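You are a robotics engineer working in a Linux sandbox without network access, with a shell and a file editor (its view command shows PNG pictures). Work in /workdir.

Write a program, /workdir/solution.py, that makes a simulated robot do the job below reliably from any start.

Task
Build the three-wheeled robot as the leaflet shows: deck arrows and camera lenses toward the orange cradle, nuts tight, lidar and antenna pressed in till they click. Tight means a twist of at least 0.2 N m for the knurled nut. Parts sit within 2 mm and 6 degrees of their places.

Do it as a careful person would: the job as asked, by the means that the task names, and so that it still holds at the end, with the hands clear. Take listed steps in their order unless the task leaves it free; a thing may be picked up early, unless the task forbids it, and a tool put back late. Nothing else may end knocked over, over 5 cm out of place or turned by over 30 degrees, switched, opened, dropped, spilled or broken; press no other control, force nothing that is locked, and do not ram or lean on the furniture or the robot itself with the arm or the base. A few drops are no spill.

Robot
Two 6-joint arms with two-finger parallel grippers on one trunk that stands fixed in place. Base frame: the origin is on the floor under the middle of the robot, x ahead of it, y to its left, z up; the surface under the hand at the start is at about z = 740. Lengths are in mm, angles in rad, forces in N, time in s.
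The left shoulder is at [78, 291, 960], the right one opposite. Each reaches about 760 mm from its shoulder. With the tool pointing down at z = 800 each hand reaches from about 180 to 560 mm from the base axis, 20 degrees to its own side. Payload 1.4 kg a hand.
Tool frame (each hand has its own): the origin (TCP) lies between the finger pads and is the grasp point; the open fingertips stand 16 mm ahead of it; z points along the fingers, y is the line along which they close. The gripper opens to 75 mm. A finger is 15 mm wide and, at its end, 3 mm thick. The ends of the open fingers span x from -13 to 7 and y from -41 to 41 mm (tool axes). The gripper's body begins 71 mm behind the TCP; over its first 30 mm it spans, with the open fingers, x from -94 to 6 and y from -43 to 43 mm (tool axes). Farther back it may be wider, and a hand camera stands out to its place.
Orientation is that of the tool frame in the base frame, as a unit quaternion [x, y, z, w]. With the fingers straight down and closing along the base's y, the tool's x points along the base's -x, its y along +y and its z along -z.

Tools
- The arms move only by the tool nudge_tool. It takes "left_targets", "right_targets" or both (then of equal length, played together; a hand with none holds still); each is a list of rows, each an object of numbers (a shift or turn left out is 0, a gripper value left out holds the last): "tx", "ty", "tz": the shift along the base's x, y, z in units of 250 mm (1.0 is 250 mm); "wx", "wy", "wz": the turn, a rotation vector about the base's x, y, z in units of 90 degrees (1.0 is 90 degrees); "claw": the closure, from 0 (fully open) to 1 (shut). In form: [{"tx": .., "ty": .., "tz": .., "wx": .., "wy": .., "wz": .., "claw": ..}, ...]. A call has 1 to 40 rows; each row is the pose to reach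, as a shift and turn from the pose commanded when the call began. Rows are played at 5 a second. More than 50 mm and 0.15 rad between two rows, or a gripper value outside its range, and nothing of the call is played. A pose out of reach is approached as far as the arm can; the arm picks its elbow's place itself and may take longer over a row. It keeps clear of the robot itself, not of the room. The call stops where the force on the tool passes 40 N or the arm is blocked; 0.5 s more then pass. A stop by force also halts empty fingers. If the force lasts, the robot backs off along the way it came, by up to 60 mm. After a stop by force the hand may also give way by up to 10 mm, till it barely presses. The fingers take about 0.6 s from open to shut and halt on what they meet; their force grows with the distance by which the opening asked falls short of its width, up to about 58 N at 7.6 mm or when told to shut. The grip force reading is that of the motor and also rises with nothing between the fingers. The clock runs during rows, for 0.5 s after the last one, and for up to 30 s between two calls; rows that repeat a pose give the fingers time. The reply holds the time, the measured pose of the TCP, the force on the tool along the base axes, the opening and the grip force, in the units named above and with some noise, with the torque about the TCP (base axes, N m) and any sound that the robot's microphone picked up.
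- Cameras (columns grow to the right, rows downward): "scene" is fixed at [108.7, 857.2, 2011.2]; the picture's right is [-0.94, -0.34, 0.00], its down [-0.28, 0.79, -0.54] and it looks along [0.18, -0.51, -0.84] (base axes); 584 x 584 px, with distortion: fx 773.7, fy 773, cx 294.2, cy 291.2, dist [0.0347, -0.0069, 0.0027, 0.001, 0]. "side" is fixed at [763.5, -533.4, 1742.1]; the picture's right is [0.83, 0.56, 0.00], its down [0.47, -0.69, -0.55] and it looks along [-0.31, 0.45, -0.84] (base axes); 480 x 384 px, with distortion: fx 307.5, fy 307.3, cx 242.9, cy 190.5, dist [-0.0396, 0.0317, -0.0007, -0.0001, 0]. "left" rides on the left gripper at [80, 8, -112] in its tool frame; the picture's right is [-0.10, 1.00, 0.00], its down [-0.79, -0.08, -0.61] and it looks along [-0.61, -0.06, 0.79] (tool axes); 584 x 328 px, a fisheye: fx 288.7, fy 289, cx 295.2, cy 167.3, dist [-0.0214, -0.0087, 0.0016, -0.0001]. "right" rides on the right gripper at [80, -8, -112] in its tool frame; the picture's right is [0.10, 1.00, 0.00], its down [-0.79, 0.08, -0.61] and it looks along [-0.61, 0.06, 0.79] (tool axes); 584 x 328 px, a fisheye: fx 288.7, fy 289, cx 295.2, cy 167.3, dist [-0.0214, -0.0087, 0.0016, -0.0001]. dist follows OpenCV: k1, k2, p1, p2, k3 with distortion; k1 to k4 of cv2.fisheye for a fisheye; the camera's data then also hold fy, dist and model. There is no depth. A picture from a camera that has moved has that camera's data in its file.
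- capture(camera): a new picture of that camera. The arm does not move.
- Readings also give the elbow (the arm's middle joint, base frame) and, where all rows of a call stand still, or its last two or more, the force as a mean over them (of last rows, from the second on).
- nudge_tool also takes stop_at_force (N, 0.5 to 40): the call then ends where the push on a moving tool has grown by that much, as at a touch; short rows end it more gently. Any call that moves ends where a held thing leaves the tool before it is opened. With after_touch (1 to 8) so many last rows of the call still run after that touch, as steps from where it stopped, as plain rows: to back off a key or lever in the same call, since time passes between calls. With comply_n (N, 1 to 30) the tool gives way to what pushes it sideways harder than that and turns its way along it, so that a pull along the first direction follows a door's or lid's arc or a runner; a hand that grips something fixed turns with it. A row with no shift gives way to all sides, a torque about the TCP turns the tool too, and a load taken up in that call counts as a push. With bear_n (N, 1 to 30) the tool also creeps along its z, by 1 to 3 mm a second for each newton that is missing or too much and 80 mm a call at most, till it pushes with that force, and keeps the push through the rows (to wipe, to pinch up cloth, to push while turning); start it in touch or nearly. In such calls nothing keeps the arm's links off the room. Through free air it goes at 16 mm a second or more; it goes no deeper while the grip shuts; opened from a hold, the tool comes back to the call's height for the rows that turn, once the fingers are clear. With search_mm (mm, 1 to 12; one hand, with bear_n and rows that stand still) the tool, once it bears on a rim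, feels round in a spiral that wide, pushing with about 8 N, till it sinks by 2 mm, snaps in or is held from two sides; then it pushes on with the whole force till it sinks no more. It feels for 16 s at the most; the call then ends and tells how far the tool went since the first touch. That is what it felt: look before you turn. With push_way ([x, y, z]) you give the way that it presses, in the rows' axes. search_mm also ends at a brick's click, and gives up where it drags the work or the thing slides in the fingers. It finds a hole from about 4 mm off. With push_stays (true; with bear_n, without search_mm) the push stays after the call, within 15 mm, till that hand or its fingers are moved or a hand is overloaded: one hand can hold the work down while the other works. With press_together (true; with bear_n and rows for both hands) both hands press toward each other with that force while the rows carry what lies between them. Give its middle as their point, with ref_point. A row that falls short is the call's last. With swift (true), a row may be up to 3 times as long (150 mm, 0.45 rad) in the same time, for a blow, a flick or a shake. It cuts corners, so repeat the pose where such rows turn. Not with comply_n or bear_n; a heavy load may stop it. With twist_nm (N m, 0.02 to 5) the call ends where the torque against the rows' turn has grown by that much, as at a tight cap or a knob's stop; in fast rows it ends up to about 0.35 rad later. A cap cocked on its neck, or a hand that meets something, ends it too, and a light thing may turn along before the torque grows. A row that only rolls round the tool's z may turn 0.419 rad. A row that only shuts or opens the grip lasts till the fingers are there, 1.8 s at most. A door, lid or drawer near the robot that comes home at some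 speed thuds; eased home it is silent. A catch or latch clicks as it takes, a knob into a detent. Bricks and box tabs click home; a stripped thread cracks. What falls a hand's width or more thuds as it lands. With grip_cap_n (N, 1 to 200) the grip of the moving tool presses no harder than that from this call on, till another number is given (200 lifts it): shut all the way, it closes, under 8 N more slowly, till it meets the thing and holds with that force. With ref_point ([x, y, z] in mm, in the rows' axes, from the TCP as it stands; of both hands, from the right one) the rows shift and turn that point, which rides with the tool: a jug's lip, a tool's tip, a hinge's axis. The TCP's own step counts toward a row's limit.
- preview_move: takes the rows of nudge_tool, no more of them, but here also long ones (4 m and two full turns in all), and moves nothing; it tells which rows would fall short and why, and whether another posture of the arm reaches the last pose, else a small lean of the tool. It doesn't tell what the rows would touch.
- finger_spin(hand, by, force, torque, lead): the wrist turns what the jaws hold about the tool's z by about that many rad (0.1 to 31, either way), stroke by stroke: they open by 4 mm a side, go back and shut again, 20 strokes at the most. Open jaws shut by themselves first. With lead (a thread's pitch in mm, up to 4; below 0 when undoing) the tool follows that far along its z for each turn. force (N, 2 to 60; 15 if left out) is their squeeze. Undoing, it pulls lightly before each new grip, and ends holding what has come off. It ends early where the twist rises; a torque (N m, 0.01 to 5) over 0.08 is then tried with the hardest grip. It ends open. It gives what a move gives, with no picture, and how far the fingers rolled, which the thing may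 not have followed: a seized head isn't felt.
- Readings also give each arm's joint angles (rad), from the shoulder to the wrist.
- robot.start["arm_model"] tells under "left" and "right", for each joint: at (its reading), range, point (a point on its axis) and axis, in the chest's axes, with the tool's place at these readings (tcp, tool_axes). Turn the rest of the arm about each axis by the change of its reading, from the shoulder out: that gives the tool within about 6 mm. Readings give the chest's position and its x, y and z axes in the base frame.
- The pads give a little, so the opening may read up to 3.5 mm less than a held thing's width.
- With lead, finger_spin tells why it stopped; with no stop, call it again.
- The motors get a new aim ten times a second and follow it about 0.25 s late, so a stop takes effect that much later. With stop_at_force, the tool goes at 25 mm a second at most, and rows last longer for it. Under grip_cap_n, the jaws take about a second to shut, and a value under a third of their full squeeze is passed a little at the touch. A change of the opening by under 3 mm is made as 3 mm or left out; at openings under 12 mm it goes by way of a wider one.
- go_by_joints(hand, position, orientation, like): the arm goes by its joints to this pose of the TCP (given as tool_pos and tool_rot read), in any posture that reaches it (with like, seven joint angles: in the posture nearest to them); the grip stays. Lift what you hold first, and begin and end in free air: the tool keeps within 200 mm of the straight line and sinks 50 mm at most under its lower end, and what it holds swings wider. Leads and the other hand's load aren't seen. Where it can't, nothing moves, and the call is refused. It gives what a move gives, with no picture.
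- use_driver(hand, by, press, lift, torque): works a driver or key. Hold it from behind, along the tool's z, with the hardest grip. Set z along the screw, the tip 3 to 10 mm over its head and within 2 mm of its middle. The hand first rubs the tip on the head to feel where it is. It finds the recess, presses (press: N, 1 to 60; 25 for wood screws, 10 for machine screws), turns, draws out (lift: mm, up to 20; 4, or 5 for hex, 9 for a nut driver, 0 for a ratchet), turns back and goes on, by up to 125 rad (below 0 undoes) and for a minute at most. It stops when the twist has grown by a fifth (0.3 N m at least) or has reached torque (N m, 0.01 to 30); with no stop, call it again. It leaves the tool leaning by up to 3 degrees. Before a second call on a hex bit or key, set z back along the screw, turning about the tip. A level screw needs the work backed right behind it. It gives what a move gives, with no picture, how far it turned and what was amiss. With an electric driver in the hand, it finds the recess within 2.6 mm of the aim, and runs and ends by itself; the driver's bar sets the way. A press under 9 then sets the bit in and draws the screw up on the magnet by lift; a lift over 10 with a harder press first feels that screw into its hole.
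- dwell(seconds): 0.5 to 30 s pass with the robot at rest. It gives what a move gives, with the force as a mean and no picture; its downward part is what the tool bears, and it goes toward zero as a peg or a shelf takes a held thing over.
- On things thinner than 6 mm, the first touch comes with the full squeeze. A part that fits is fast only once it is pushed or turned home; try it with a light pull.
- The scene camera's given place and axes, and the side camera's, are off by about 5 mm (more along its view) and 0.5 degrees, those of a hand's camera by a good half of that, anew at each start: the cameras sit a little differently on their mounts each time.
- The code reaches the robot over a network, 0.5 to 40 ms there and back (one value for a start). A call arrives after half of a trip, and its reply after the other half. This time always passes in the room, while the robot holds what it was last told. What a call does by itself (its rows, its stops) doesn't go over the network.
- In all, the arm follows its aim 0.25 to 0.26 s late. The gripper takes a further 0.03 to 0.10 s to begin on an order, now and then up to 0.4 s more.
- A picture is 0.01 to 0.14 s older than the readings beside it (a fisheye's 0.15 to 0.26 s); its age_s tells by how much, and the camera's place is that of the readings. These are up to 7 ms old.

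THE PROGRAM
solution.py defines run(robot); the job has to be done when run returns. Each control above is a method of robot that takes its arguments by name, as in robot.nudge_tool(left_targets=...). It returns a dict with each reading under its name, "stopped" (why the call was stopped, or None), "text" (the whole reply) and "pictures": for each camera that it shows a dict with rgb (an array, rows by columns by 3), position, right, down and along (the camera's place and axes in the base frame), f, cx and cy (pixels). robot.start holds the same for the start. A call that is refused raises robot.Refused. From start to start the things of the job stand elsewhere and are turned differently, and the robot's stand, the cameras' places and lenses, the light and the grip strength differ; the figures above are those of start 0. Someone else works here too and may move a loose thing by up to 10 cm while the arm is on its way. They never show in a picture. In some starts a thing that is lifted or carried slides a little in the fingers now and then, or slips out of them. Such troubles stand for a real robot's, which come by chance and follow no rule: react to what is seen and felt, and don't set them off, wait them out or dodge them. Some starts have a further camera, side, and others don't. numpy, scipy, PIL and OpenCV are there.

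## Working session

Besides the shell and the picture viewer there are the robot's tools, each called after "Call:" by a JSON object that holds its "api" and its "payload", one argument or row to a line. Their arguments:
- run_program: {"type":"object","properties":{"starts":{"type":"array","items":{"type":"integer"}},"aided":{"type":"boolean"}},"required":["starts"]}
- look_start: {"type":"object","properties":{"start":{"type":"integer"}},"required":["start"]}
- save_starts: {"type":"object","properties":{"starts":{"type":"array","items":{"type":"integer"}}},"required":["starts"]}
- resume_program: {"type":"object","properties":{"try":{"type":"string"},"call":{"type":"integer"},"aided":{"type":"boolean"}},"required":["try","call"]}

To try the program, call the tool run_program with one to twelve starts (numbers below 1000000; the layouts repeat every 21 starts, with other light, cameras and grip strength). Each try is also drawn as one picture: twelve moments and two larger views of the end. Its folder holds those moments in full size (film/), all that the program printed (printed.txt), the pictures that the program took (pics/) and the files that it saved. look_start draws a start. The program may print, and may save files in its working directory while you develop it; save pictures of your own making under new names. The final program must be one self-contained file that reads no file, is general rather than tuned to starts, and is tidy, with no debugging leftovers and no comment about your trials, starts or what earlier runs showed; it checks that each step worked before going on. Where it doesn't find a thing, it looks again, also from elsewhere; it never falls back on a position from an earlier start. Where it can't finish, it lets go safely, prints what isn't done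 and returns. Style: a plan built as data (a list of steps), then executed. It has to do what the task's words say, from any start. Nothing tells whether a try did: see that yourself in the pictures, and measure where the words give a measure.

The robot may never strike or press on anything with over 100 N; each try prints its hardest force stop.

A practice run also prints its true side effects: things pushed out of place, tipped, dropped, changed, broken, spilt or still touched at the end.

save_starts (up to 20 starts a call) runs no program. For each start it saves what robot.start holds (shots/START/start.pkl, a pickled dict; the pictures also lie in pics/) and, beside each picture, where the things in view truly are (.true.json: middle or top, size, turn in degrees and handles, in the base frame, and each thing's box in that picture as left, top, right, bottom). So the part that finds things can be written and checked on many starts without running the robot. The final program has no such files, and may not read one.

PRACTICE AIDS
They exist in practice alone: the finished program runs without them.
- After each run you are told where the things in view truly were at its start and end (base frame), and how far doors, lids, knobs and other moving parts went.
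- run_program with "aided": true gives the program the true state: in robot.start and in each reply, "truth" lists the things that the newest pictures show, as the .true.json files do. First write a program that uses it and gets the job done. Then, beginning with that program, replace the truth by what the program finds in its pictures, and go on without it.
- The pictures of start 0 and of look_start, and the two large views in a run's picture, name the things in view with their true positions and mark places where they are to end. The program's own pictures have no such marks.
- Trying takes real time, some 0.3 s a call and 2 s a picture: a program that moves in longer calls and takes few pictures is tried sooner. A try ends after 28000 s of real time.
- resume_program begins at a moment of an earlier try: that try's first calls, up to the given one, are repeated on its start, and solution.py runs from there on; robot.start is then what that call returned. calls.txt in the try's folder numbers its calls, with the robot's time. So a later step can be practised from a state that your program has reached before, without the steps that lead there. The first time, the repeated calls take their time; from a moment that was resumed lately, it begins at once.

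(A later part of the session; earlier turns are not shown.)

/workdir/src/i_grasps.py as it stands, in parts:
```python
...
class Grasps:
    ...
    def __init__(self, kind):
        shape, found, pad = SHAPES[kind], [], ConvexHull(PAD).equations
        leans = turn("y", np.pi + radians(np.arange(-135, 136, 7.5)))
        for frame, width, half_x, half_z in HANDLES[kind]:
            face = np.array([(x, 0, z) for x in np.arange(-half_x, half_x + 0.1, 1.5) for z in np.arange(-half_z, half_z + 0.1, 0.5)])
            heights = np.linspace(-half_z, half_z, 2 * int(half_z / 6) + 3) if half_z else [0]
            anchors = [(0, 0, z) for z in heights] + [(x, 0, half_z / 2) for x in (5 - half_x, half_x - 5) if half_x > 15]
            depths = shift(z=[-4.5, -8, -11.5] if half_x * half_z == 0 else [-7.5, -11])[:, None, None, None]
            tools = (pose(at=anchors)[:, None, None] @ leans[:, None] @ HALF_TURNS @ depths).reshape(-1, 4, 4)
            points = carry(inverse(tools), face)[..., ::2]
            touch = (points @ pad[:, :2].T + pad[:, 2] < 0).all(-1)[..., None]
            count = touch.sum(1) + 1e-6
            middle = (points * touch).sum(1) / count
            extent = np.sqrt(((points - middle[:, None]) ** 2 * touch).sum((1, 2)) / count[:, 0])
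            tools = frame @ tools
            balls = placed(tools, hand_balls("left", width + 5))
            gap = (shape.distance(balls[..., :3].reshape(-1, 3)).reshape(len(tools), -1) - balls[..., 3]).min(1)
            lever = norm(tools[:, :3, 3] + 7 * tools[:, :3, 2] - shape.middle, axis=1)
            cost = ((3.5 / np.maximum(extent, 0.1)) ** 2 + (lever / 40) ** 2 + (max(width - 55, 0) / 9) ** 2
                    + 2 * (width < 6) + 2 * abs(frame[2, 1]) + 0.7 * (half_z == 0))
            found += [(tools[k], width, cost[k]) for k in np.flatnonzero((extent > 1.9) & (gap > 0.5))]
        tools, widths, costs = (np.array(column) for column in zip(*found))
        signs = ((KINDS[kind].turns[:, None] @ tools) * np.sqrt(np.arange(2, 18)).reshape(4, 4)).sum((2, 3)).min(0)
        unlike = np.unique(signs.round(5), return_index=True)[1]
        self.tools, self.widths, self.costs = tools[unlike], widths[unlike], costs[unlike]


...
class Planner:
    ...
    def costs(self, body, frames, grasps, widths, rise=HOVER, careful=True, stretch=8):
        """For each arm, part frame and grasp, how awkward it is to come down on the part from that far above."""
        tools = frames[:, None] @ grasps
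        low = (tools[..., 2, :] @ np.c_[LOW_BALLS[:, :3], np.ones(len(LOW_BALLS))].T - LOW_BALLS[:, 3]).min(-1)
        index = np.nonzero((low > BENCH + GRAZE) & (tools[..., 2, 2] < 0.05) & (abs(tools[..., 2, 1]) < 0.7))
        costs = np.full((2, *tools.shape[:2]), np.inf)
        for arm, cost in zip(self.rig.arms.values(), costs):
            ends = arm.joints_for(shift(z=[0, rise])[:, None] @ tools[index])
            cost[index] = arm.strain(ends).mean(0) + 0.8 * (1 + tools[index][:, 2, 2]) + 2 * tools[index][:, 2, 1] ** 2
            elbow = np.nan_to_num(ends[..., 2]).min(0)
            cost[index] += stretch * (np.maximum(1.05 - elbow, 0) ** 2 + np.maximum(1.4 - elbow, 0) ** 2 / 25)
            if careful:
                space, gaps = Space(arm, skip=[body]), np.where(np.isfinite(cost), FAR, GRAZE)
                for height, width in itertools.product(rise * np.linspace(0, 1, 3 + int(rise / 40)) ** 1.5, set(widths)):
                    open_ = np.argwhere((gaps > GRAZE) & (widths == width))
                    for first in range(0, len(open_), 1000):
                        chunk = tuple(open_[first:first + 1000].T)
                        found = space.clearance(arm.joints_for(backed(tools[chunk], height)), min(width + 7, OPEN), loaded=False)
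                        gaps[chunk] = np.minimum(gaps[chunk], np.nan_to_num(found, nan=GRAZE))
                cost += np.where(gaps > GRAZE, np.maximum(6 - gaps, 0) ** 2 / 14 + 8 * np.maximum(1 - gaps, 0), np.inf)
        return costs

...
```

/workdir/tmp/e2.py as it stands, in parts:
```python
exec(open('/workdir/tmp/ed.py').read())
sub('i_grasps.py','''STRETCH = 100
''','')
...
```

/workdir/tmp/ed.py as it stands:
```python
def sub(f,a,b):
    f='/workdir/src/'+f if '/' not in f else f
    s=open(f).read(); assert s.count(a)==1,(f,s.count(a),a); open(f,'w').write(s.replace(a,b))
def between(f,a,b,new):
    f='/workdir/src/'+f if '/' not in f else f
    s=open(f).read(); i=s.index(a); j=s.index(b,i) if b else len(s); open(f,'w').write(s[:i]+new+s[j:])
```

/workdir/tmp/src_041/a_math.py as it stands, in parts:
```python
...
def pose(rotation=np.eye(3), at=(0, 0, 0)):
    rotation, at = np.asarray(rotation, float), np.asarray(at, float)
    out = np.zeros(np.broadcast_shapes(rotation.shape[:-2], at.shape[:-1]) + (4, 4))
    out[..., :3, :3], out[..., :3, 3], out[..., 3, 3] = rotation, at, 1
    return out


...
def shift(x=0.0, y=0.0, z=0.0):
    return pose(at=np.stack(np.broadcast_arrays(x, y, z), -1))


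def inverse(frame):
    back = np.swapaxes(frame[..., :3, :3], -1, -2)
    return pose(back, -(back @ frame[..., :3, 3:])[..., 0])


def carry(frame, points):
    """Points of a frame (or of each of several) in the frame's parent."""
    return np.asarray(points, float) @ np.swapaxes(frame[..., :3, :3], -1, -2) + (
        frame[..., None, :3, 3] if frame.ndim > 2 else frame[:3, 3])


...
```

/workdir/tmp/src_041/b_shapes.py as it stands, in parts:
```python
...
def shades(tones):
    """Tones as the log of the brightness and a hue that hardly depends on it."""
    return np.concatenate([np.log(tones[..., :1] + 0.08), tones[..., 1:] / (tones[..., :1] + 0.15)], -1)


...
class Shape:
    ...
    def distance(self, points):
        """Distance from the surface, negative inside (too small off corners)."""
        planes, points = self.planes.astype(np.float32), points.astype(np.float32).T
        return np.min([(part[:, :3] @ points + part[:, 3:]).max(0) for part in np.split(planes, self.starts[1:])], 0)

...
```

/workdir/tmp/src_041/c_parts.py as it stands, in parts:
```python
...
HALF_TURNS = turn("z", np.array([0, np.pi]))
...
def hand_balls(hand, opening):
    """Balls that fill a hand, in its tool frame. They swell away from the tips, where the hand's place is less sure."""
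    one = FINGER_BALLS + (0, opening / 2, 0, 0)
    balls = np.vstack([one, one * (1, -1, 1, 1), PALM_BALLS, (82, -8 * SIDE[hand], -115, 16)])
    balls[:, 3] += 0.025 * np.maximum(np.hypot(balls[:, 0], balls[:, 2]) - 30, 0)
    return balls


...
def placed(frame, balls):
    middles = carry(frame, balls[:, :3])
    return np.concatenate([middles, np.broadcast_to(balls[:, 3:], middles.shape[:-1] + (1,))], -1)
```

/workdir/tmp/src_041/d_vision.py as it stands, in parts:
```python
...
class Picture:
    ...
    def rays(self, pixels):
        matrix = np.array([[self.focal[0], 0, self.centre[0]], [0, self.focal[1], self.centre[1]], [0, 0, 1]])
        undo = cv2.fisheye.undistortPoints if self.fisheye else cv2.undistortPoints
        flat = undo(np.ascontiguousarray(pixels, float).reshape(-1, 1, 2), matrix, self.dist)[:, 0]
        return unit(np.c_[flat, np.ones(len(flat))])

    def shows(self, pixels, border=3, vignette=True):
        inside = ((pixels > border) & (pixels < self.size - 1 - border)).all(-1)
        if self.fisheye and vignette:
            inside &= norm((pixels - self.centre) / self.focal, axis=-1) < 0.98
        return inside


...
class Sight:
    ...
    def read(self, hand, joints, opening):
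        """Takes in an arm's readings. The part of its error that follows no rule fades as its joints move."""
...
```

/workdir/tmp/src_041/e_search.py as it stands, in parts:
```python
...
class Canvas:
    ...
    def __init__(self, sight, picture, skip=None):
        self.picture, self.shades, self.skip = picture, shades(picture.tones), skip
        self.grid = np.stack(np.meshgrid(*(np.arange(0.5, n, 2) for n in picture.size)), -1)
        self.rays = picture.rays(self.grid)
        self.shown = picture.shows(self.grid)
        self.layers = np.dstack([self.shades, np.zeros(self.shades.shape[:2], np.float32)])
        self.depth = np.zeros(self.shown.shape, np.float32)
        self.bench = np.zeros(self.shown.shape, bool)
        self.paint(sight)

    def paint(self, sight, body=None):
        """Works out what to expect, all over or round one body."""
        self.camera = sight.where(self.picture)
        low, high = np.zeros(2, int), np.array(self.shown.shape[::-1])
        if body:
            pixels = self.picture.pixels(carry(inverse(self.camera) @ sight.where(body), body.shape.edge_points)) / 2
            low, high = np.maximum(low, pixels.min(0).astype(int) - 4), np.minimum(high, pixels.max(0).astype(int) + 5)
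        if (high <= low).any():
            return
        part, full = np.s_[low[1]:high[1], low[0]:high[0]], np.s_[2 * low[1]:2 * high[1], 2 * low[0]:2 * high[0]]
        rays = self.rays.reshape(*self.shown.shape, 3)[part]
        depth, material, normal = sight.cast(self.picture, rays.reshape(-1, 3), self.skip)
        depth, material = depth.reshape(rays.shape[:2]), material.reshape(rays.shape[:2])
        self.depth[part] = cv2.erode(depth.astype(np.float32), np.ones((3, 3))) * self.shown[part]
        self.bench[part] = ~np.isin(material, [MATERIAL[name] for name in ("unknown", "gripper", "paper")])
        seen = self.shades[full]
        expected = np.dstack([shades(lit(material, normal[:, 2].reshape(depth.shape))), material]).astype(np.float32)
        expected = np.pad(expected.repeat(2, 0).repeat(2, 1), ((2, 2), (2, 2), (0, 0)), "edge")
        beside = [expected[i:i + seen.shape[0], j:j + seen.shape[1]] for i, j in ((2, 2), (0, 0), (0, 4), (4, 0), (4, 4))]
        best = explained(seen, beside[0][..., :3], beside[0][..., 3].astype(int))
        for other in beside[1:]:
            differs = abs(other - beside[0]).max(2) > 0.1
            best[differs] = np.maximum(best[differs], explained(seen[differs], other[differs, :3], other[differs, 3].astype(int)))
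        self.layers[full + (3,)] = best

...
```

```bash
cd /workdir && cat src/b_shapes.py | sed -n 40,140p; sed -n 1,130p src/d_vision.py
```

```text
def prism(outline, bottom, top, material):
    return np.array([(x, y, z) for z in (bottom, top) for x, y in outline], float), material


def box(xs, ys, zs, material):
    return prism(list(itertools.product(xs, ys)), *zs, material)


def cylinder(radius, bottom, top, material, at=(0, 0), top_radius=None, sides=24):
    angles = np.arange(sides) * 2 * np.pi / sides
    ring = np.c_[np.cos(angles), np.sin(angles), 0 * angles] * 2 / (1 + np.cos(np.pi / sides))
    return np.vstack([ring * radius + (*at, bottom), ring * (top_radius or radius) + (*at, top)]), material


def moved(frame, solids):
    return [(carry(frame, points), material) for points, material in solids]


def threefold(solids):
    return [solid for k in range(3) for solid in moved(turn("z", k * 2 * np.pi / 3), solids)]


class Shape:
    """Convex solids, with points along their edges and over their faces."""

    def __init__(self, solids, step=2.0):
        self.solids = solids
        self.corners = np.vstack([points for points, _ in solids])
        self.middle = (self.corners.min(0) + self.corners.max(0)) / 2
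        self.radius = norm(self.corners - self.middle, axis=1).max()
        planes, edges, faces, first = [], [], [], 0
        for points, material in solids:
            hull = ConvexHull(points)
            face = np.argmax(abs(hull.equations[:, None] - hull.equations).max(2) < 1e-4, axis=1)
            planes.append(hull.equations[np.unique(face)])
            for i, neighbours in enumerate(hull.neighbors):
                for j in neighbours[(neighbours > i) & (face[neighbours] != face[i])]:
                    a, b = np.intersect1d(hull.simplices[i], hull.simplices[j])
                    count = max(1, int(norm(points[a] - points[b]) / step))
                    edges += [(first + a, first + b, (k + 0.5) / count, *hull.equations[i, :3], *hull.equations[j, :3])
                              for k in range(count)]
                faces.append((points[hull.simplices[i]], hull.equations[i, :3], MATERIAL[material]))
            first += len(points)
        self.planes = np.vstack(planes)
        self.starts = np.cumsum([0] + [len(p) for p in planes[:-1]])
        self.plane_solid = np.repeat(np.arange(len(planes)), [len(p) for p in planes])
        self.materials = np.array([MATERIAL[material] for _, material in solids])
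        edges = np.array(edges)
        self.edge_ends, self.edge_part = edges[:, :2].astype(int), edges[:, 2:3]
        a, b = self.corners[self.edge_ends.T]
        self.edge_points, self.edge_ways = a + (b - a) * self.edge_part, unit(b - a)
        self.edge_faces = edges[:, 3:6], edges[:, 6:9]
        self.edge_round = (edges[:, 3:6] * edges[:, 6:9]).sum(1) > 0.85
        self._cover(faces)

    def _cover(self, faces, count=6000, keep=700):
        """Spreads points over the outside, more densely on the scarcer materials, so that any first few cover it evenly."""
        corners, normals, materials = (np.array(column) for column in zip(*faces))
        areas = norm(np.cross(corners[:, 1] - corners[:, 0], corners[:, 2] - corners[:, 0]), axis=1) / 2
        random = np.random.default_rng(0)
        face = random.choice(len(areas), count, p=areas / areas.sum())
        points = (corners[face] * random.dirichlet((1, 1, 1), count)[..., None]).sum(1)
        outer = self.distance(points + 0.02 * normals[face]) > 0
        points, normals, materials = points[outer], normals[face[outer]], materials[face[outer]]
        self.material_areas = np.bincount(materials) * areas.sum() / count
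        features = np.c_[points, 0.15 * self.radius * normals, 99 * materials].astype(np.float32)
        density, apart, order = self.material_areas[materials] ** -0.4, np.full(len(points), np.inf), [0]
        while len(order) < keep:
            apart = np.minimum(apart, cdist(features[order[-1:]], features, "sqeuclidean")[0] * density)
            order.append(apart.argmax())
        self.skin, self.skin_normals, self.skin_materials = points[order], normals[order], materials[order]

    def skin_areas(self, count=None):
        """The area that each of the first points of the skin stands for."""
        materials = self.skin_materials[:count]
        return self.material_areas[materials] / np.bincount(materials)[materials]

    def distance(self, points):
        """Distance from the surface, negative inside (too small off corners)."""
        planes, points = self.planes.astype(np.float32), points.astype(np.float32).T
        return np.min([(part[:, :3] @ points + part[:, 3:]).max(0) for part in np.split(planes, self.starts[1:])], 0)

    def hit(self, origin, ways):
        """Depth (inf for a miss), material and normal at which rays from one point meet the shape."""
        heights = (self.planes[:, :3] @ origin + self.planes[:, 3]).astype(np.float32)
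        slopes = (ways @ self.planes[:, :3].T).astype(np.float32) + np.float32(1e-12)
        depths = -heights / slopes
        entries = np.where(slopes < 0, depths, -np.inf)
        enter = np.maximum.reduceat(entries, self.starts, axis=1)
        leave = np.minimum.reduceat(np.where(slopes < 0, np.inf, depths), self.starts, axis=1)
        enter = np.where((enter < leave) & (enter > 0), enter, np.inf)
        solid = enter.argmin(1)
        plane = np.where(self.plane_solid == solid[:, None], entries, -np.inf).argmax(1)
        return enter.min(1), self.materials[solid], self.planes[plane, :3]


# ---------------------------------------------------------------- pictures

class Picture:
    """One picture with its lens, and with what the arms hid from it."""

    def __init__(self, camera, data):
        self.camera, self.rgb = camera, np.asarray(data["rgb"])
        self.focal = np.array([data["f"], data.get("fy", data["f"])])
        self.centre = np.array([data["cx"], data["cy"]])
        self.fisheye = data.get("model") == "fisheye"
        self.dist = np.asarray(data.get("dist", np.zeros(5)), float)
        u, _, v = np.linalg.svd(np.array([data["right"], data["down"], data["along"]], float).T)
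        self.read_pose = pose(u @ v, data["position"])
        self.size = np.array(self.rgb.shape[1::-1])
        self.tones = self.posture = None
        self.fingers, self.hands, self.links = [], [], np.zeros((0, 4))

    def balance(self, bench_colour):
        """Works out the tones. Where the light is too much for the camera, it is taken to be white."""
        raw = self.rgb.astype(np.float32)
        whites, clipped = raw / bench_colour / WHITE, np.clip((raw - 238) / 12, 0, 1)
        whites += clipped * (np.maximum(whites.max(2), clipped.min(2))[..., None] - whites)
        self.tones = cv2.GaussianBlur((whites * WHITE @ TO_TONES).astype(np.float32), (0, 0), 0.6)

    def pixels(self, points):
        """Pixels of points that are given in the camera's frame."""
        k = self.dist
        if self.fisheye:
            off = np.hypot(points[..., 0], points[..., 1]) + 1e-9
            angle = np.minimum(np.arctan2(off, points[..., 2]), 1.4)
            flat = points[..., :2] * (angle * np.polyval([*k[3::-1], 1], angle ** 2) / off)[..., None]
        else:
            x, y = (np.clip(points[..., i] / np.maximum(points[..., 2], 1e-3), -1.3, 1.3) for i in (0, 1))
            r2 = x * x + y * y
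            gain = np.polyval([k[4], k[1], k[0], 1], r2)
            flat = np.stack([x * gain + 2 * k[2] * x * y + k[3] * (r2 + 2 * x * x),
                             y * gain + k[2] * (r2 + 2 * y * y) + 2 * k[3] * x * y], -1)
        return flat * self.focal + self.centre

    def rays(self, pixels):
        matrix = np.array([[self.focal[0], 0, self.centre[0]], [0, self.focal[1], self.centre[1]], [0, 0, 1]])
        undo = cv2.fisheye.undistortPoints if self.fisheye else cv2.undistortPoints
        flat = undo(np.ascontiguousarray(pixels, float).reshape(-1, 1, 2), matrix, self.dist)[:, 0]
        return unit(np.c_[flat, np.ones(len(flat))])

    def shows(self, pixels, border=3, vignette=True):
        inside = ((pixels > border) & (pixels < self.size - 1 - border)).all(-1)
        if self.fisheye and vignette:
            inside &= norm((pixels - self.centre) / self.focal, axis=-1) < 0.98
        return inside


def sample(image, pixels):
    """The image's values at a two-dimensional array of pixels."""
    pixels = np.asarray(pixels, np.float32)
    return cv2.remap(image, pixels[..., 0], pixels[..., 1], cv2.INTER_LINEAR, borderMode=cv2.BORDER_REPLICATE)


def explained(seen, expected, material):
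    """Like likeness, but a face may also lie in shadow, or something unknown may cover it."""
    plain = (material == MATERIAL["bench"]) | (material == MATERIAL["fixture"])
    dimmed = expected - np.where(plain, 0.24, 0.45)[..., None].astype(np.float32) * np.array([1, 0, 0], np.float32)
    shadow = np.where(plain, MATERIAL["shadow"], material)
    anything = 2.6 - 8 * (abs(seen[..., 1]) + abs(seen[..., 2])).clip(0, 0.3)
    return np.maximum(np.maximum(likeness(seen, expected, material), likeness(seen, dimmed, shadow) - 1), anything)


# ---------------------------------------------------------------- what is known, and how well

# How far the joints truly are from their readings, as mean and spread in degrees: a fixed zero, sag for
# each N m of load, play against the last motion, and a rest that follows no rule.
JOINT_ERRORS = {
    "zero": ((0, 0, 0, 0, 0, 0), (0.6, 0.7, 0.8, 3.3, 2.2, 2.6)),
    "sag": ((0, 0.03, 0, 0.7, 1.0, 0), (0, 0.04, 0.08, 0.3, 0.6, 0)),
    "play": ((-0.15, -0.04, -0.03, -0.25, -0.1, -0.25), (0.07, 0.07, 0.07, 0.2, 0.1, 0.15)),
    "rest": ((0, 0, 0, 0, 0, 0), (0.08, 0.08, 0.1, 0.25, 0.15, 0.15)),
}
# How far an arm's base may be from its place, and its upper arm from its length.
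BUILD_ERRORS = {"base": spread(11, 9, 3.5, 0.4, 0.5, 0.1), "length": spread(2.5, 0, 0, 0, 0, 0)}
EDGE_COUNT, EDGE_NOISE = 30, 0.45
GRAIN = 0.65  # Close up, edges are measured in steps of this length, and not in pixels.


class Belief:
    """A Kalman filter over named blocks of six numbers, each a pose or a plain vector."""

    def __init__(self):
        self.values, self.slots, self.cov = {}, {}, np.zeros((0, 0))

    def copy(self):
        twin = Belief()
        twin.values, twin.slots, twin.cov = dict(self.values), dict(self.slots), self.cov.copy()
        return twin

    def span(self, name):
        return slice(6 * self.slots[name], 6 * self.slots[name] + 6)

    def put(self, name, value, cov, follows=None):
        """(Re)defines a block whose error is noise of this covariance plus a linear map of other blocks' errors."""
        if name not in self.slots:
            self.slots[name] = min(set(range(len(self.slots) + 1)) - set(self.slots.values()))
            self.cov = np.pad(self.cov, (0, max(0, 6 * self.slots[name] + 6 - len(self.cov))))
        mapping = self.matrix(follows or {})
        cross, span = mapping @ self.cov, self.span(name)
        self.cov[span], self.cov[:, span] = cross, cross.T
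        self.cov[span, span] = cross @ mapping.T + cov
        self.values[name] = value

    def loosen(self, name, cov):
        self.cov[self.span(name), self.span(name)] += cov

    def drop(self, name):
        self.slots.pop(name, None)
        self.values.pop(name, None)

    def matrix(self, parts):
        out = np.zeros((6, len(self.cov)))
        for name, part in parts.items():
            out[:, self.span(name)] += part
        return out

    def observe(self, matrix, surprise, noise):
        """Takes in a measurement of a linear map of the error."""
        cross = self.cov @ matrix.T
        gain = cross @ np.linalg.inv(matrix @ cross + noise)
        self.values = self.stepped(self.values, gain @ surprise)
        self.cov -= gain @ cross.T

    def stepped(self, values, step):
        return {name: twisted(value, step[self.span(name)]) if value.ndim == 2 else value + step[self.span(name)]
```

```bash
cd /workdir && sed -n 130,400p src/d_vision.py
```

```text
        return {name: twisted(value, step[self.span(name)]) if value.ndim == 2 else value + step[self.span(name)]
                for name, value in values.items()}


@dataclass(eq=False)
class Body:
    """A rigid thing. Its pose is a block of the belief, in the base frame or in that of the hand that holds it."""
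    kind: str
    shape: Shape
    hand: str = None
    seated: bool = False

    @property
    def name(self):
        return KINDS[self.kind].name


@dataclass
class Posture:
    """An arm as it was read, and the factors by which the blocks of its error model turn its joints."""
    hand: str
    joints: np.ndarray
    tool: np.ndarray
    factors: dict


@dataclass
class Edges:
    """Points on a body's visible edges, with the edges found across each of them in a picture."""
    index: np.ndarray
    pixels: np.ndarray
    normals: np.ndarray
    slopes: np.ndarray
    steps: np.ndarray
    filters: np.ndarray
    trust: np.ndarray
    offsets: np.ndarray = None
    scores: np.ndarray = None


class Sight:
    """Keeps the belief about arms, cameras and bodies, and corrects it from pictures."""

    def __init__(self):
        self.belief, self.bodies, self.postures, self.openings = Belief(), [], {}, {}
        self.bench_colours, self.station = {}, shift(470, 0, BENCH)
        self.random = np.random.default_rng(1)
        self.fingers = {}
        for hand in HANDS:
            for block, (mean, sigma) in JOINT_ERRORS.items():
                self.belief.put((hand, block), radians(mean), np.diag(radians(sigma) ** 2))
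            self.belief.put((hand, "base"), pose(at=arm_base(hand)) @ turn("y", radians(-0.85)), BUILD_ERRORS["base"])
            self.belief.put((hand, "length"), np.zeros(6), BUILD_ERRORS["length"])
            self.belief.put((hand, "mount"), np.eye(4), spread(1.8, 1.8, 3.5, 0.25, 0.25, 0.25))
            self.fingers[hand] = [Body(kind, SHAPES[kind], hand) for kind in ("finger+", "finger-", "palm")]
        self.add("trunk", np.eye(4), np.zeros((6, 6)))

    # ---- arms and cameras

    def read(self, hand, joints, opening):
        """Takes in an arm's readings. The part of its error that follows no rule fades as its joints move."""
        old = self.postures.get(hand)
        play = np.zeros(6)
        if old:
            travel = joints - old.joints
            travel *= abs(travel) > 0.0015
            play = np.clip(old.factors[hand, "play"] + travel / 0.004, -1, 1)
            keep = np.exp(-abs(travel) / 0.25 - norm(travel) / 1.0 - 0.05 * (travel != 0))
            block = hand, "rest"
            self.belief.put(block, self.belief.values[block] * keep,
                            np.diag(radians(JOINT_ERRORS["rest"][1]) ** 2 * (1 - keep ** 2)), {block: np.diag(keep)})
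        self.postures[hand] = Posture(hand, joints, tool_at(hand, joints), self.factors(hand, joints, play))
        self.openings[hand] = opening
        for body, side in zip(self.fingers[hand], (0.5, -0.5, 0)):
            self.belief.put(body, shift(y=side * opening), spread(0.1, 0.3, 0.1, 0.02, 0.02, 0.02))

    @staticmethod
    def factors(hand, joints, play):
        return {(hand, "zero"): np.ones(6), (hand, "sag"): gravity_load(hand, joints),
                (hand, "play"): play, (hand, "rest"): np.ones(6)}

    def joint_error(self, factors):
        return sum(self.belief.values[block] * factor for block, factor in factors.items())

    def take(self, camera, data):
        picture = Picture(camera, data)
        if camera in HANDS:
            now = self.postures[camera]
            rest = camera, "rest"
            self.belief.put(picture, self.belief.values[rest], np.diag(radians([0.02] * 6) ** 2), {rest: np.eye(6)})
            factors = {picture if block == rest else block: factor for block, factor in now.factors.items()}
            picture.posture = Posture(camera, now.joints, picture.read_pose, factors)
            picture.fingers = [(body.shape, inverse(picture.read_pose) @ now.tool @ self.belief.values[body])
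                               for body in self.fingers[camera]]
        elif camera not in self.belief.values:
            self.belief.put(camera, np.eye(4), spread(5, 5, 8, 0.5, 0.5, 0.5))
        others = [hand for hand in HANDS if hand != camera]
        picture.hands = [(body.shape, self.where(body)) for hand in others for body in self.fingers[hand]]
        picture.links = np.vstack([link_balls(hand, self.joints(hand)) for hand in others])
        picture.balance(self.bench_colour(picture))
        return picture

    def bench_colour(self, picture):
        pixels = np.stack(np.meshgrid(*(np.arange(6, n, 12) for n in picture.size)), -1).reshape(-1, 2)
        pixels = pixels[picture.shows(pixels)]
        _, material, _ = self.cast(picture, picture.rays(pixels))
        colours = picture.rgb[pixels[:, 1], pixels[:, 0]][material == MATERIAL["bench"]].astype(float)
        if len(colours) > 40:
            level = colours.sum(1)
            middling = (level >= np.percentile(level, 35)) & (level <= np.percentile(level, 70))
            self.bench_colours[picture.camera] = np.median(colours[middling], axis=0) + 1
        return self.bench_colours.get(picture.camera, np.full(3, 125.0))

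    def true_frame(self, posture, local=np.eye(4)):
        """Where a frame that rides on the tool truly is, and how that depends on the blocks."""
        hand, joints, longer = posture.hand, posture.joints + self.joint_error(posture.factors), self.longer(posture.hand)
        frame, stand = tool_at(hand, joints, longer) @ inverse(tool_at(hand, posture.joints)) @ posture.tool, self.stand(hand)
        slopes = twist_axes(stand) @ jacobian(hand, joints, (frame @ local)[:3, 3], longer)
        parts = {block: slopes * factor for block, factor in posture.factors.items()}
        parts[hand, "base"] = twist_at((stand @ frame @ local - self.belief.values[hand, "base"])[:3, 3])
        parts[hand, "length"] = np.pad((turn("z", joints[0]) @ turn("y", joints[1]))[:3, 2:3], ((0, 3), (0, 5)))
        return stand @ frame, parts

    def doubt(self, hand, share):
        """Takes back this share of what has been learnt about the arm."""
        for block, cov in {**BUILD_ERRORS, "zero": np.diag(radians(JOINT_ERRORS["zero"][1]) ** 2)}.items():
            self.belief.loosen((hand, block), share * cov)

    def longer(self, hand):
        return self.belief.values[hand, "length"][0]

    def stand(self, hand):
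        """Takes poses from where the arm should stand to where it does."""
        return self.belief.values[hand, "base"] @ pose(at=-arm_base(hand))

    def joints(self, hand):
        """The arm's true joint angles."""
        return self.postures[hand].joints + self.joint_error(self.postures[hand].factors)

    def linked(self, thing):
        """Pose of a body or of a picture's camera in the base frame, and its slopes by the blocks."""
        if isinstance(thing, Picture):
            block = (thing.camera, "mount") if thing.posture else thing.camera
            local = self.belief.values[block]
            parent, parts = self.true_frame(thing.posture, local) if thing.posture else (thing.read_pose, {})
        else:
            block, local = thing, self.belief.values[thing]
            parent, parts = self.true_frame(self.postures[thing.hand], local) if thing.hand else (np.eye(4), {})
        return parent @ local, {**parts, block: twist_axes(parent)}

    def where(self, thing):
        return self.linked(thing)[0]

    def tool(self, hand):
        return self.true_frame(self.postures[hand])[0]

    def relation(self, body, other):
        """Matrix from the belief's error to the body's twist against another thing, about the body's origin."""
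        (frame, parts), (other_frame, other_parts) = self.linked(body), self.linked(other)
        offset = frame[:3, 3] - other_frame[:3, 3]
        return self.belief.matrix(parts) - twist_at(offset) @ self.belief.matrix(other_parts)

    # ---- bodies

    def add(self, kind, frame, cov, follows=None):
        body = Body(kind, SHAPES[kind])
        self.bodies.append(body)
        self.belief.put(body, frame, cov, follows)
        return body

    def forget(self, thing):
        self.belief.drop(thing)
        if thing in self.bodies:
            self.bodies.remove(thing)

    def attach(self, body, hand, grasp):
        """The pads centre a part and turn it square to them; along them it stays as it was."""
        slip = twist_between(np.eye(4), inverse(self.tool(hand)) @ self.where(body) @ grasp) * (1, 0, 1, 0, 1, 0)
        body.hand = hand
        self.belief.put(body, twisted(np.eye(4), slip) @ inverse(grasp), np.zeros((6, 6)))
        self.loosen_grip(body, spread(1.2, 0.4, 1.2, 1.5, 2, 1.5))

    def loosen_grip(self, body, cov):
        lever = twist_at(self.belief.values[body][:3, 3])
        self.belief.loosen(body, lever @ cov @ lever.T)

    def release(self, body, cov):
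        frame, parts = self.linked(body)
        body.hand = None
        self.belief.put(body, frame, cov, parts)

    def tie(self, body, base, frame, cov):
        """Takes the body to be at this frame, give or take the covariance, and to share the errors of the base."""
        base_frame, parts = self.linked(base)
        lever = twist_at(frame[:3, 3] - base_frame[:3, 3])
        self.belief.put(body, frame, cov, {block: lever @ part for block, part in parts.items()})

    def nudge(self, bodies, step, cov):
        """Takes these bodies to have moved as one by this step, give or take a twist about the first."""
        origin, levers = self.where(bodies[0])[:3, 3], np.zeros((len(self.belief.cov), 6))
        for body in bodies:
            levers[self.belief.span(body)] = twist_at(self.where(body)[:3, 3] - origin)
            self.belief.values[body] = pose(at=step) @ self.belief.values[body]
        self.belief.cov += levers @ cov @ levers.T

    def on_bench(self, points, margin=5):
        spot = carry(inverse(self.station), points)[..., :2]
        return ((spot > BENCH_AREA[0] + margin) & (spot < BENCH_AREA[1] - margin)).all(-1)

    def cast(self, picture, rays, skip=None):
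        """Depth, material and normal that each ray of the picture should meet."""
        camera = self.where(picture)
        origin, ways = camera[:3, 3], rays @ camera[:3, :3].T
        depth = np.where(ways[:, 2] < -0.01, (BENCH - origin[2]) / np.minimum(ways[:, 2], -0.01), 1e5)
        spots = origin + ways * depth[:, None]
        beside_trunk = (spots[:, 0] < 205) & (abs(spots[:, 1]) < 460)
        material = np.select([~self.on_bench(spots), beside_trunk], [MATERIAL["unknown"], MATERIAL["gloom"]], MATERIAL["bench"])
        normal = np.tile(UP, (len(rays), 1))
        toward = picture.links[:, :3] - origin
        along = ways @ toward.T
        covered = (((toward ** 2).sum(1) - along ** 2 < (picture.links[:, 3] + 12) ** 2) & (along > 0)).any(1)
        depth[covered], material[covered] = 1, MATERIAL["unknown"]
        scene = [(body.shape, self.where(body)) for body in self.bodies if body is not skip] + picture.hands
        if picture.posture:
            unmounted = camera @ inverse(self.belief.values[picture.camera, "mount"])
            scene += [(shape, unmounted @ local) for shape, local in picture.fingers]
        for shape, frame in scene:
            toward = carry(frame, shape.middle) - origin
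            along = ways @ toward
            near = np.flatnonzero((toward @ toward - along ** 2 < shape.radius ** 2) & (along > -shape.radius))
            if len(near):
                far, stuff, facing = shape.hit(carry(inverse(frame), origin), ways[near] @ frame[:3, :3])
                closer = far < depth[near]
                near = near[closer]
                depth[near], material[near], normal[near] = far[closer], stuff[closer], facing[closer] @ frame[:3, :3].T
        return depth, material, normal

    def presence(self, picture, body):
        """How much better the picture's colours agree with the body than with its absence, and over how many pixels."""
        shape, frame, camera = body.shape, self.where(body), self.where(picture)
        relative = inverse(camera) @ frame
        points = carry(relative, shape.skin)
        rays, depth, pixels = unit(points), norm(points, axis=1), picture.pixels(points)
        facing = -(shape.skin_normals @ relative[:3, :3].T * rays).sum(1)
        seen = np.flatnonzero((facing > 0.1) & picture.shows(pixels))
        if len(seen):
            seen = seen[self.cast(picture, rays[seen])[0] > depth[seen] - 2]
        if not len(seen):
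            return 0.0, 0.0
        found = shades(sample(picture.tones, pixels[None, seen])[0])
        _, behind, normal = self.cast(picture, rays[seen], body)
        material = shape.skin_materials[seen]
        gain = (likeness(found, shades(lit(material, shape.skin_normals[seen] @ frame[2, :3])), material)
                - explained(found, shades(lit(behind, normal[:, 2])), behind))
        area = shape.skin_areas()[seen] * facing[seen] * (picture.focal[0] / depth[seen]) ** 2
        return np.clip(gain, -4, 6) @ area / area.sum(), area.sum()

    # ---- fitting a body to a picture

    def edges(self, picture, body, most=320):
        """The body's edges that the picture should show, with the step in tones that is expected across each."""
        shape, frame, camera = body.shape, self.where(body), self.where(picture)
        relative = inverse(camera) @ frame
        toward = shape.edge_points - inverse(relative)[:3, 3]
        front = [(faces * toward).sum(1) < 0 for faces in shape.edge_faces]
        index = np.flatnonzero(np.where(shape.edge_round, front[0] != front[1], front[0] | front[1]))
        points = carry(relative, shape.edge_points[index])
        pixels = picture.pixels(points)
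        ways = picture.pixels(points + 0.2 * shape.edge_ways[index] @ relative[:3, :3].T) - pixels
        seen = np.flatnonzero(picture.shows(pixels) & (norm(ways, axis=1) * norm(points, axis=1) > 0.05 * picture.focal[0]))
        grain = np.clip(GRAIN * picture.focal[0] / norm(points, axis=1), 1, 3)[:, None]
```

```bash
cd /workdir && cat > tmp/e3.py <<'E'
exec(open('/workdir/tmp/ed.py').read())
sub('d_vision.py','''            near = np.flatnonzero((toward @ toward - along ** 2 < shape.radius ** 2) & (along > -shape.radius))
            if len(near):
''','''            aimed = np.flatnonzero((toward @ toward - along ** 2 < shape.radius ** 2) & (along > -shape.radius))
            for near in (aimed[first:first + 2000] for first in range(0, len(aimed), 2000)):
''')
sub('e_search.py','''        self.picture, self.shades, self.skip = picture, shades(picture.tones), skip
        self.grid = np.stack(np.meshgrid(*(np.arange(0.5, n, 2) for n in picture.size)), -1)
        self.rays = picture.rays(self.grid)
        self.shown = picture.shows(self.grid)
        self.layers = np.dstack([self.shades, np.zeros(self.shades.shape[:2], np.float32)])
''','''        grid = np.stack(np.meshgrid(*(np.arange(0.5, n, 2) for n in picture.size)), -1)
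        self.picture, self.skip, self.rays, self.shown = picture, skip, picture.rays(grid), picture.shows(grid)
        self.layers = np.dstack([shades(picture.tones), np.zeros(picture.size[::-1], np.float32)])
''')
sub('e_search.py','seen = self.shades[full]','seen = self.layers[full][..., :3]')
between('i_grasps.py','''            depths = shift(z=[-4.5''','''        tools, widths, costs = (np.array''','''            depths = shift(z=[-4.5, -8, -11.5] if half_x * half_z == 0 else [-7.5, -11])
            for depth, anchor in itertools.product(depths, pose(at=anchors)):
                tools = (anchor @ leans[:, None] @ HALF_TURNS @ depth).reshape(-1, 4, 4)
                points = carry(inverse(tools), face)[..., ::2]
                touch = (points @ pad[:, :2].T + pad[:, 2] < 0).all(-1)[..., None]
                count = touch.sum(1) + 1e-6
                middle = (points * touch).sum(1) / count
                extent = np.sqrt(((points - middle[:, None]) ** 2 * touch).sum((1, 2)) / count[:, 0])
                tools = frame @ tools
                balls = placed(tools, hand_balls("left", width + 5))
                gap = (shape.distance(balls[..., :3].reshape(-1, 3)).reshape(len(tools), -1) - balls[..., 3]).min(1)
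                lever = norm(tools[:, :3, 3] + 7 * tools[:, :3, 2] - shape.middle, axis=1)
                cost = ((3.5 / np.maximum(extent, 0.1)) ** 2 + (lever / 40) ** 2 + (max(width - 55, 0) / 9) ** 2
                        + 2 * (width < 6) + 2 * abs(frame[2, 1]) + 0.7 * (half_z == 0))
                found += [(tools[k], width, cost[k]) for k in np.flatnonzero((extent > 1.9) & (gap > 0.5))]
''')
E
python tmp/e3.py; grep -n "\.shades\|\.grid" src/*.py; time python tmp/m1.py 041_217 700 /workdir/src
```

```text
import 93.5078125 93.33984375
tape 143.49609375 162.96484375
hands 172.4609375 178.0546875
cal 228.796875 292.5703125
sweep 254.06640625 292.5703125 20
search 315.171875 366.87890625
108 drive 315.25 366.87890625
180 drive 327.5 366.87890625
218 drive 333.25 366.87890625
259 short 359.9609375 385.06640625
308 short 372.08984375 385.06640625
345 short 411.4140625 430.9921875
426 lower 403.25390625 442.22265625
469 computer 415.515625 442.22265625
519 battery 445.12109375 444.99609375
559 long 466.6171875 590.390625
594 long 514.46484375 590.390625
628 long 518.69921875 590.390625
662 upper 518.71875 590.390625
real	2m2.616s
user	3m28.700s
sys	0m1.170s
```

```bash
cd /workdir && python - <<'E'
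exec(open('/workdir/tmp/ed.py').read())
sub('i_grasps.py','''range(0, len(open_), 1000):
                        chunk = tuple(open_[first:first + 1000].T)''','''range(0, len(open_), 250):
                        chunk = tuple(open_[first:first + 250].T)''')
E
W=220 ./n 041_start225 "  swing\|  rub\|  see\|checkpoint\|hover\|approach\|down (\|down \[" | tail -52
```

```text
[398 841s] plan lower direct 2.27 best 2.27 pick 1.19 seat 2.04
[398 841s] move left 42.40 True [515.91 79.21 799.93] [ 4.12 51.05 89.68 -4.62 6.86 6.94] [-19.26 50.84 73.12 38.55 42.31 64.2 ]
[405 848s] pick miss [ 0.98 -0.51 0.53 -0.15 -0.09 0.19] above 16.83 opening 58.40
[407 849s] gripped 42.50 42.40 50.30
[434 908s] verify 0.78 [ 0.34 -0.51 -0.23 -0.23 -0.41 -0.03] 0.78 [ 0.36 -0.51 -0.32 -0.26 -0.41 -0.03]
[434 909s] === STEP 7 computer
[434 909s] plan computer direct 2.32 best 2.32 pick 0.39 seat 2.29
[434 909s] move left 55.20 True [463.72 80.38 804.52] [12.54 43.99 92.8 35.94 1.17 8.65] [-27.83 48.87 67.94 57.38 -3.07 -26.99]
[441 916s] pick miss [ 0.14 0.58 1. -0.06 -0.28 -0.09] above 16.34 opening 71.20
[443 918s] gripped 55.00 55.20 50.40
[465 977s] centre [-0.61 -0.3 -0.25 -0.16 0.63 -0.24]
[471 991s] verify 0.72 [-0.75 -0.22 0.51 -0.13 1.09 0.16] 0.72 [-1.26 -0.07 1. 0.71 1.66 0.57]
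[471 991s] === STEP 8 battery
[471 992s] plan battery direct 1.52 best 1.52 pick 0.53 seat 1.17
[471 992s] move left 35.30 True [523.77 79.63 804.48] [ 18.98 64.53 57.18 33.5 -29.82 -47.19] [-17.73 49.43 68.66 49.9 35.95 68.85]
[474 996s] relocate (battery) ([592.3 539.62 740.8 ])
[481 1006s] plan battery direct 1.67 best 1.67 pick 0.52 seat 1.17
[481 1006s] move left 35.30 True [523.87 79.48 804.5 ] [ 18.8 65.91 54.15 35.89 -29.57 -47.14] [-17.73 49.47 68.54 49.96 35.95 68.9 ]
[488 1012s] pick miss [ 0.53 -0.57 -0.33 0.24 -0.11 0.15] above 18.69 opening 51.30
[490 1014s] gripped 35.50 35.30 49.90
[518 1113s] missed [ 0.49 0.95 -2.95 0.72 3.43 0.03]
[549 1221s] centre [-0.61 0.07 -2.82 0.72 -0.04 -0.07]
[551 1235s] press 5 [525.34 87.61 837.7 ] F (2.20 -0.80 6.50) (-0.07 0.09 0.02) lag [ 0.05 2.84 1.09 1.74 -2.2 0.13] 0
[552 1238s] press 11 [525.07 88.26 836.25] F (-1.50 0.10 11.50) (0.11 0.09 0.05) lag [ 0.04 4.64 2.32 2.78 -4.46 0.17] 0
[555 1244s] pressed [-0.26 -0.41 -0.33 0.62 -0.21 -0.02]
[560 1252s] verify 0.78 [-0.18 -0.84 -0.48 0.83 -0.55 0.05] 0.78 [-0.22 -1.41 -0.77 0.76 -0.55 0.06]
[560 1253s] === STEP 9 long
[560 1256s] plan long direct 1.03 best 1.03 pick 0.32 seat 0.40
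[560 1256s] move right 14 True [583.01 77.82 828.94] [ 19.77 43.91 103.68 33.02 52.4 89.29] [34.39 56.99 68.77 3.3 -8.09 -6.03]
[569 1267s] pick miss [ 0.19 -0.39 -0.07 -0.2 0.26 0.03] above 37.00 opening 30.00
[571 1268s] gripped 13.70 14 49.60
[575 1274s] TEXT (heard: thud stopped in row 7 (right hand): the held thing left the tool; the commanded pose is now the measured one)
[575 1274s] TROUBLE the right arm was stopped: stopped in row 7 (right hand): the held thing left the tool; the commanded pose is now the measured one 
[578 1276s] relocate (long) ([ 495.99 -218.62 878.98])
[584 1293s] plan long direct inf best inf pick 29.25 seat 0.40
[584 1293s] TROUBLE no grasp takes the long spacer to its place 
[585 1308s] plan long direct inf best inf pick 30.94 seat 0.40
[585 1308s] TROUBLE no grasp takes the long spacer to its place 
[585 1316s] plan long direct inf best inf pick 29.69 seat 0.40
[585 1316s] TROUBLE no grasp takes the long spacer to its place 
[585 1324s] plan long direct inf best inf pick 31.85 seat 0.40
[585 1324s] TROUBLE no grasp takes the long spacer to its place 
[585 1332s] plan long direct inf best inf pick 31.62 seat 0.40
[585 1332s] TROUBLE no grasp takes the long spacer to its place 
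[585 1332s] Traceback (most recent call last):
 File "solution.py", line 2637, in run
 hands.place(todo[0])
 ~~~~~~~~~~~^^^^^^^^^
 File "solution.py", line 2609, in place
 raise Trouble(f"the {KINDS[step.kind].name} could not be fitted")
<run_path>.Trouble: the long spacer could not be fitted
```

View /workdir/runs/041_start225/film.png

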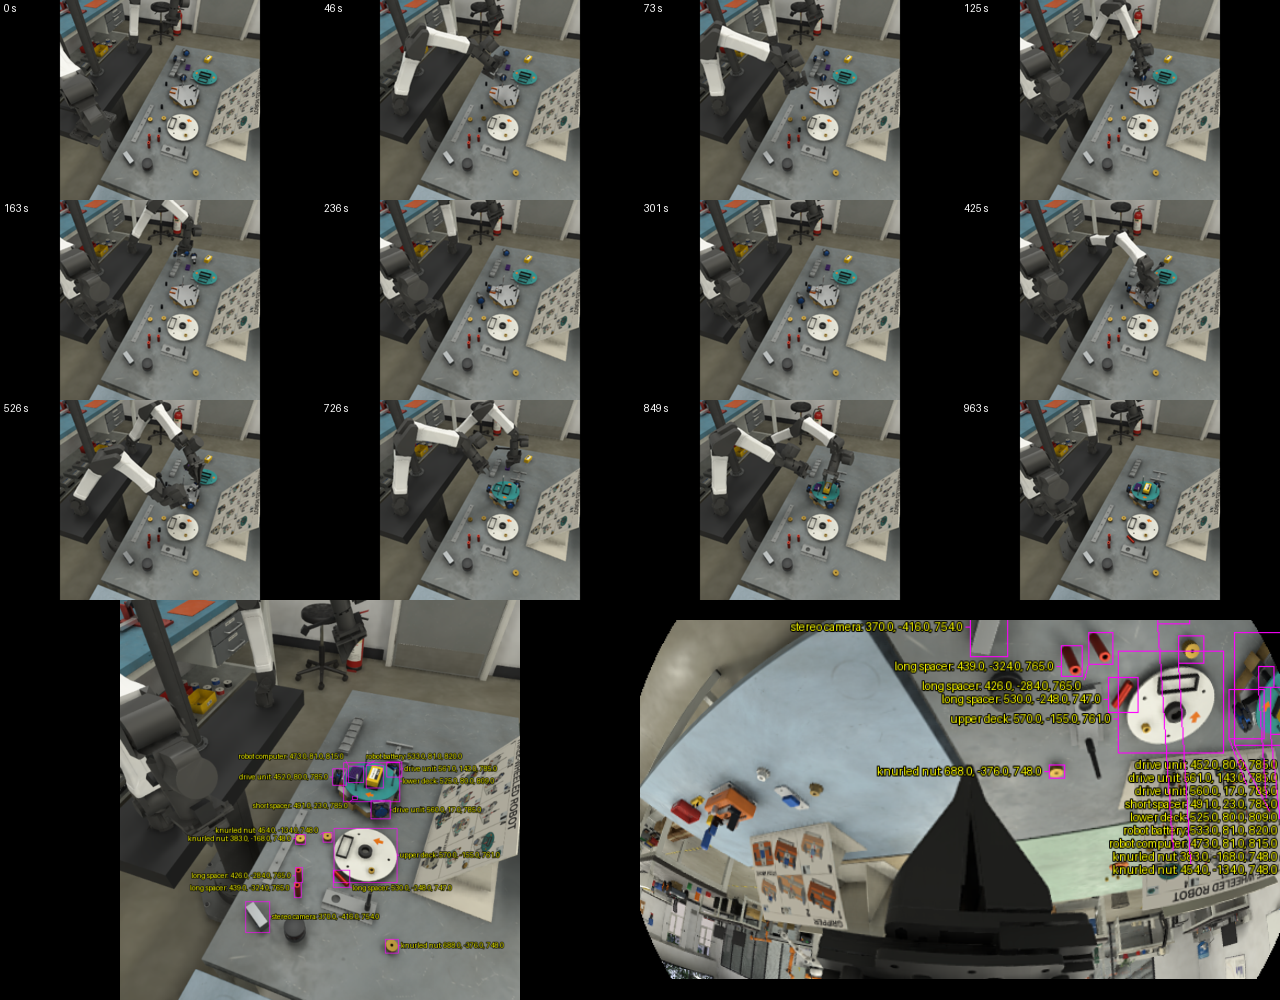

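```bash
cd /workdir && for d in runs/0[234]*; do [ -f $d/notes.txt ] && awk -v d=$d '/=== STEP/{st=$0} /thud|has slipped/{ sub(/.*=== /,"",st); print d, st, substr($0,1,150)}' $d/notes.txt; done | head -40; ls runs | wc -l; ls runs | tail -45 | tr '\n' ' '
```

```text
runs/041_start225 STEP 9 long [575 1274s] TEXT (heard: thud stopped in row 7 (right hand): the held thing left the tool; the commanded pose is now the measured one)
71
019_start14 020_start14 021_start14 022_start14 023_start14 024_start14 025_start14 026_start14 027_start11 028_start16 029_start16 030_start14 031_start13 032_start13 033_start13 034_start13 035_start95 036_start95 037_start115 038_start115 039_start138 040_start169 040_start172 040_start174 040_start175 040_start176 040_start177 040_start180 040_start183 040_start185 040_start186 040_start187 040_start188 041_start211 041_start214 041_start217 041_start218 041_start219 041_start220 041_start222 041_start225 041_start227 041_start228 041_start229 041_start230 
```

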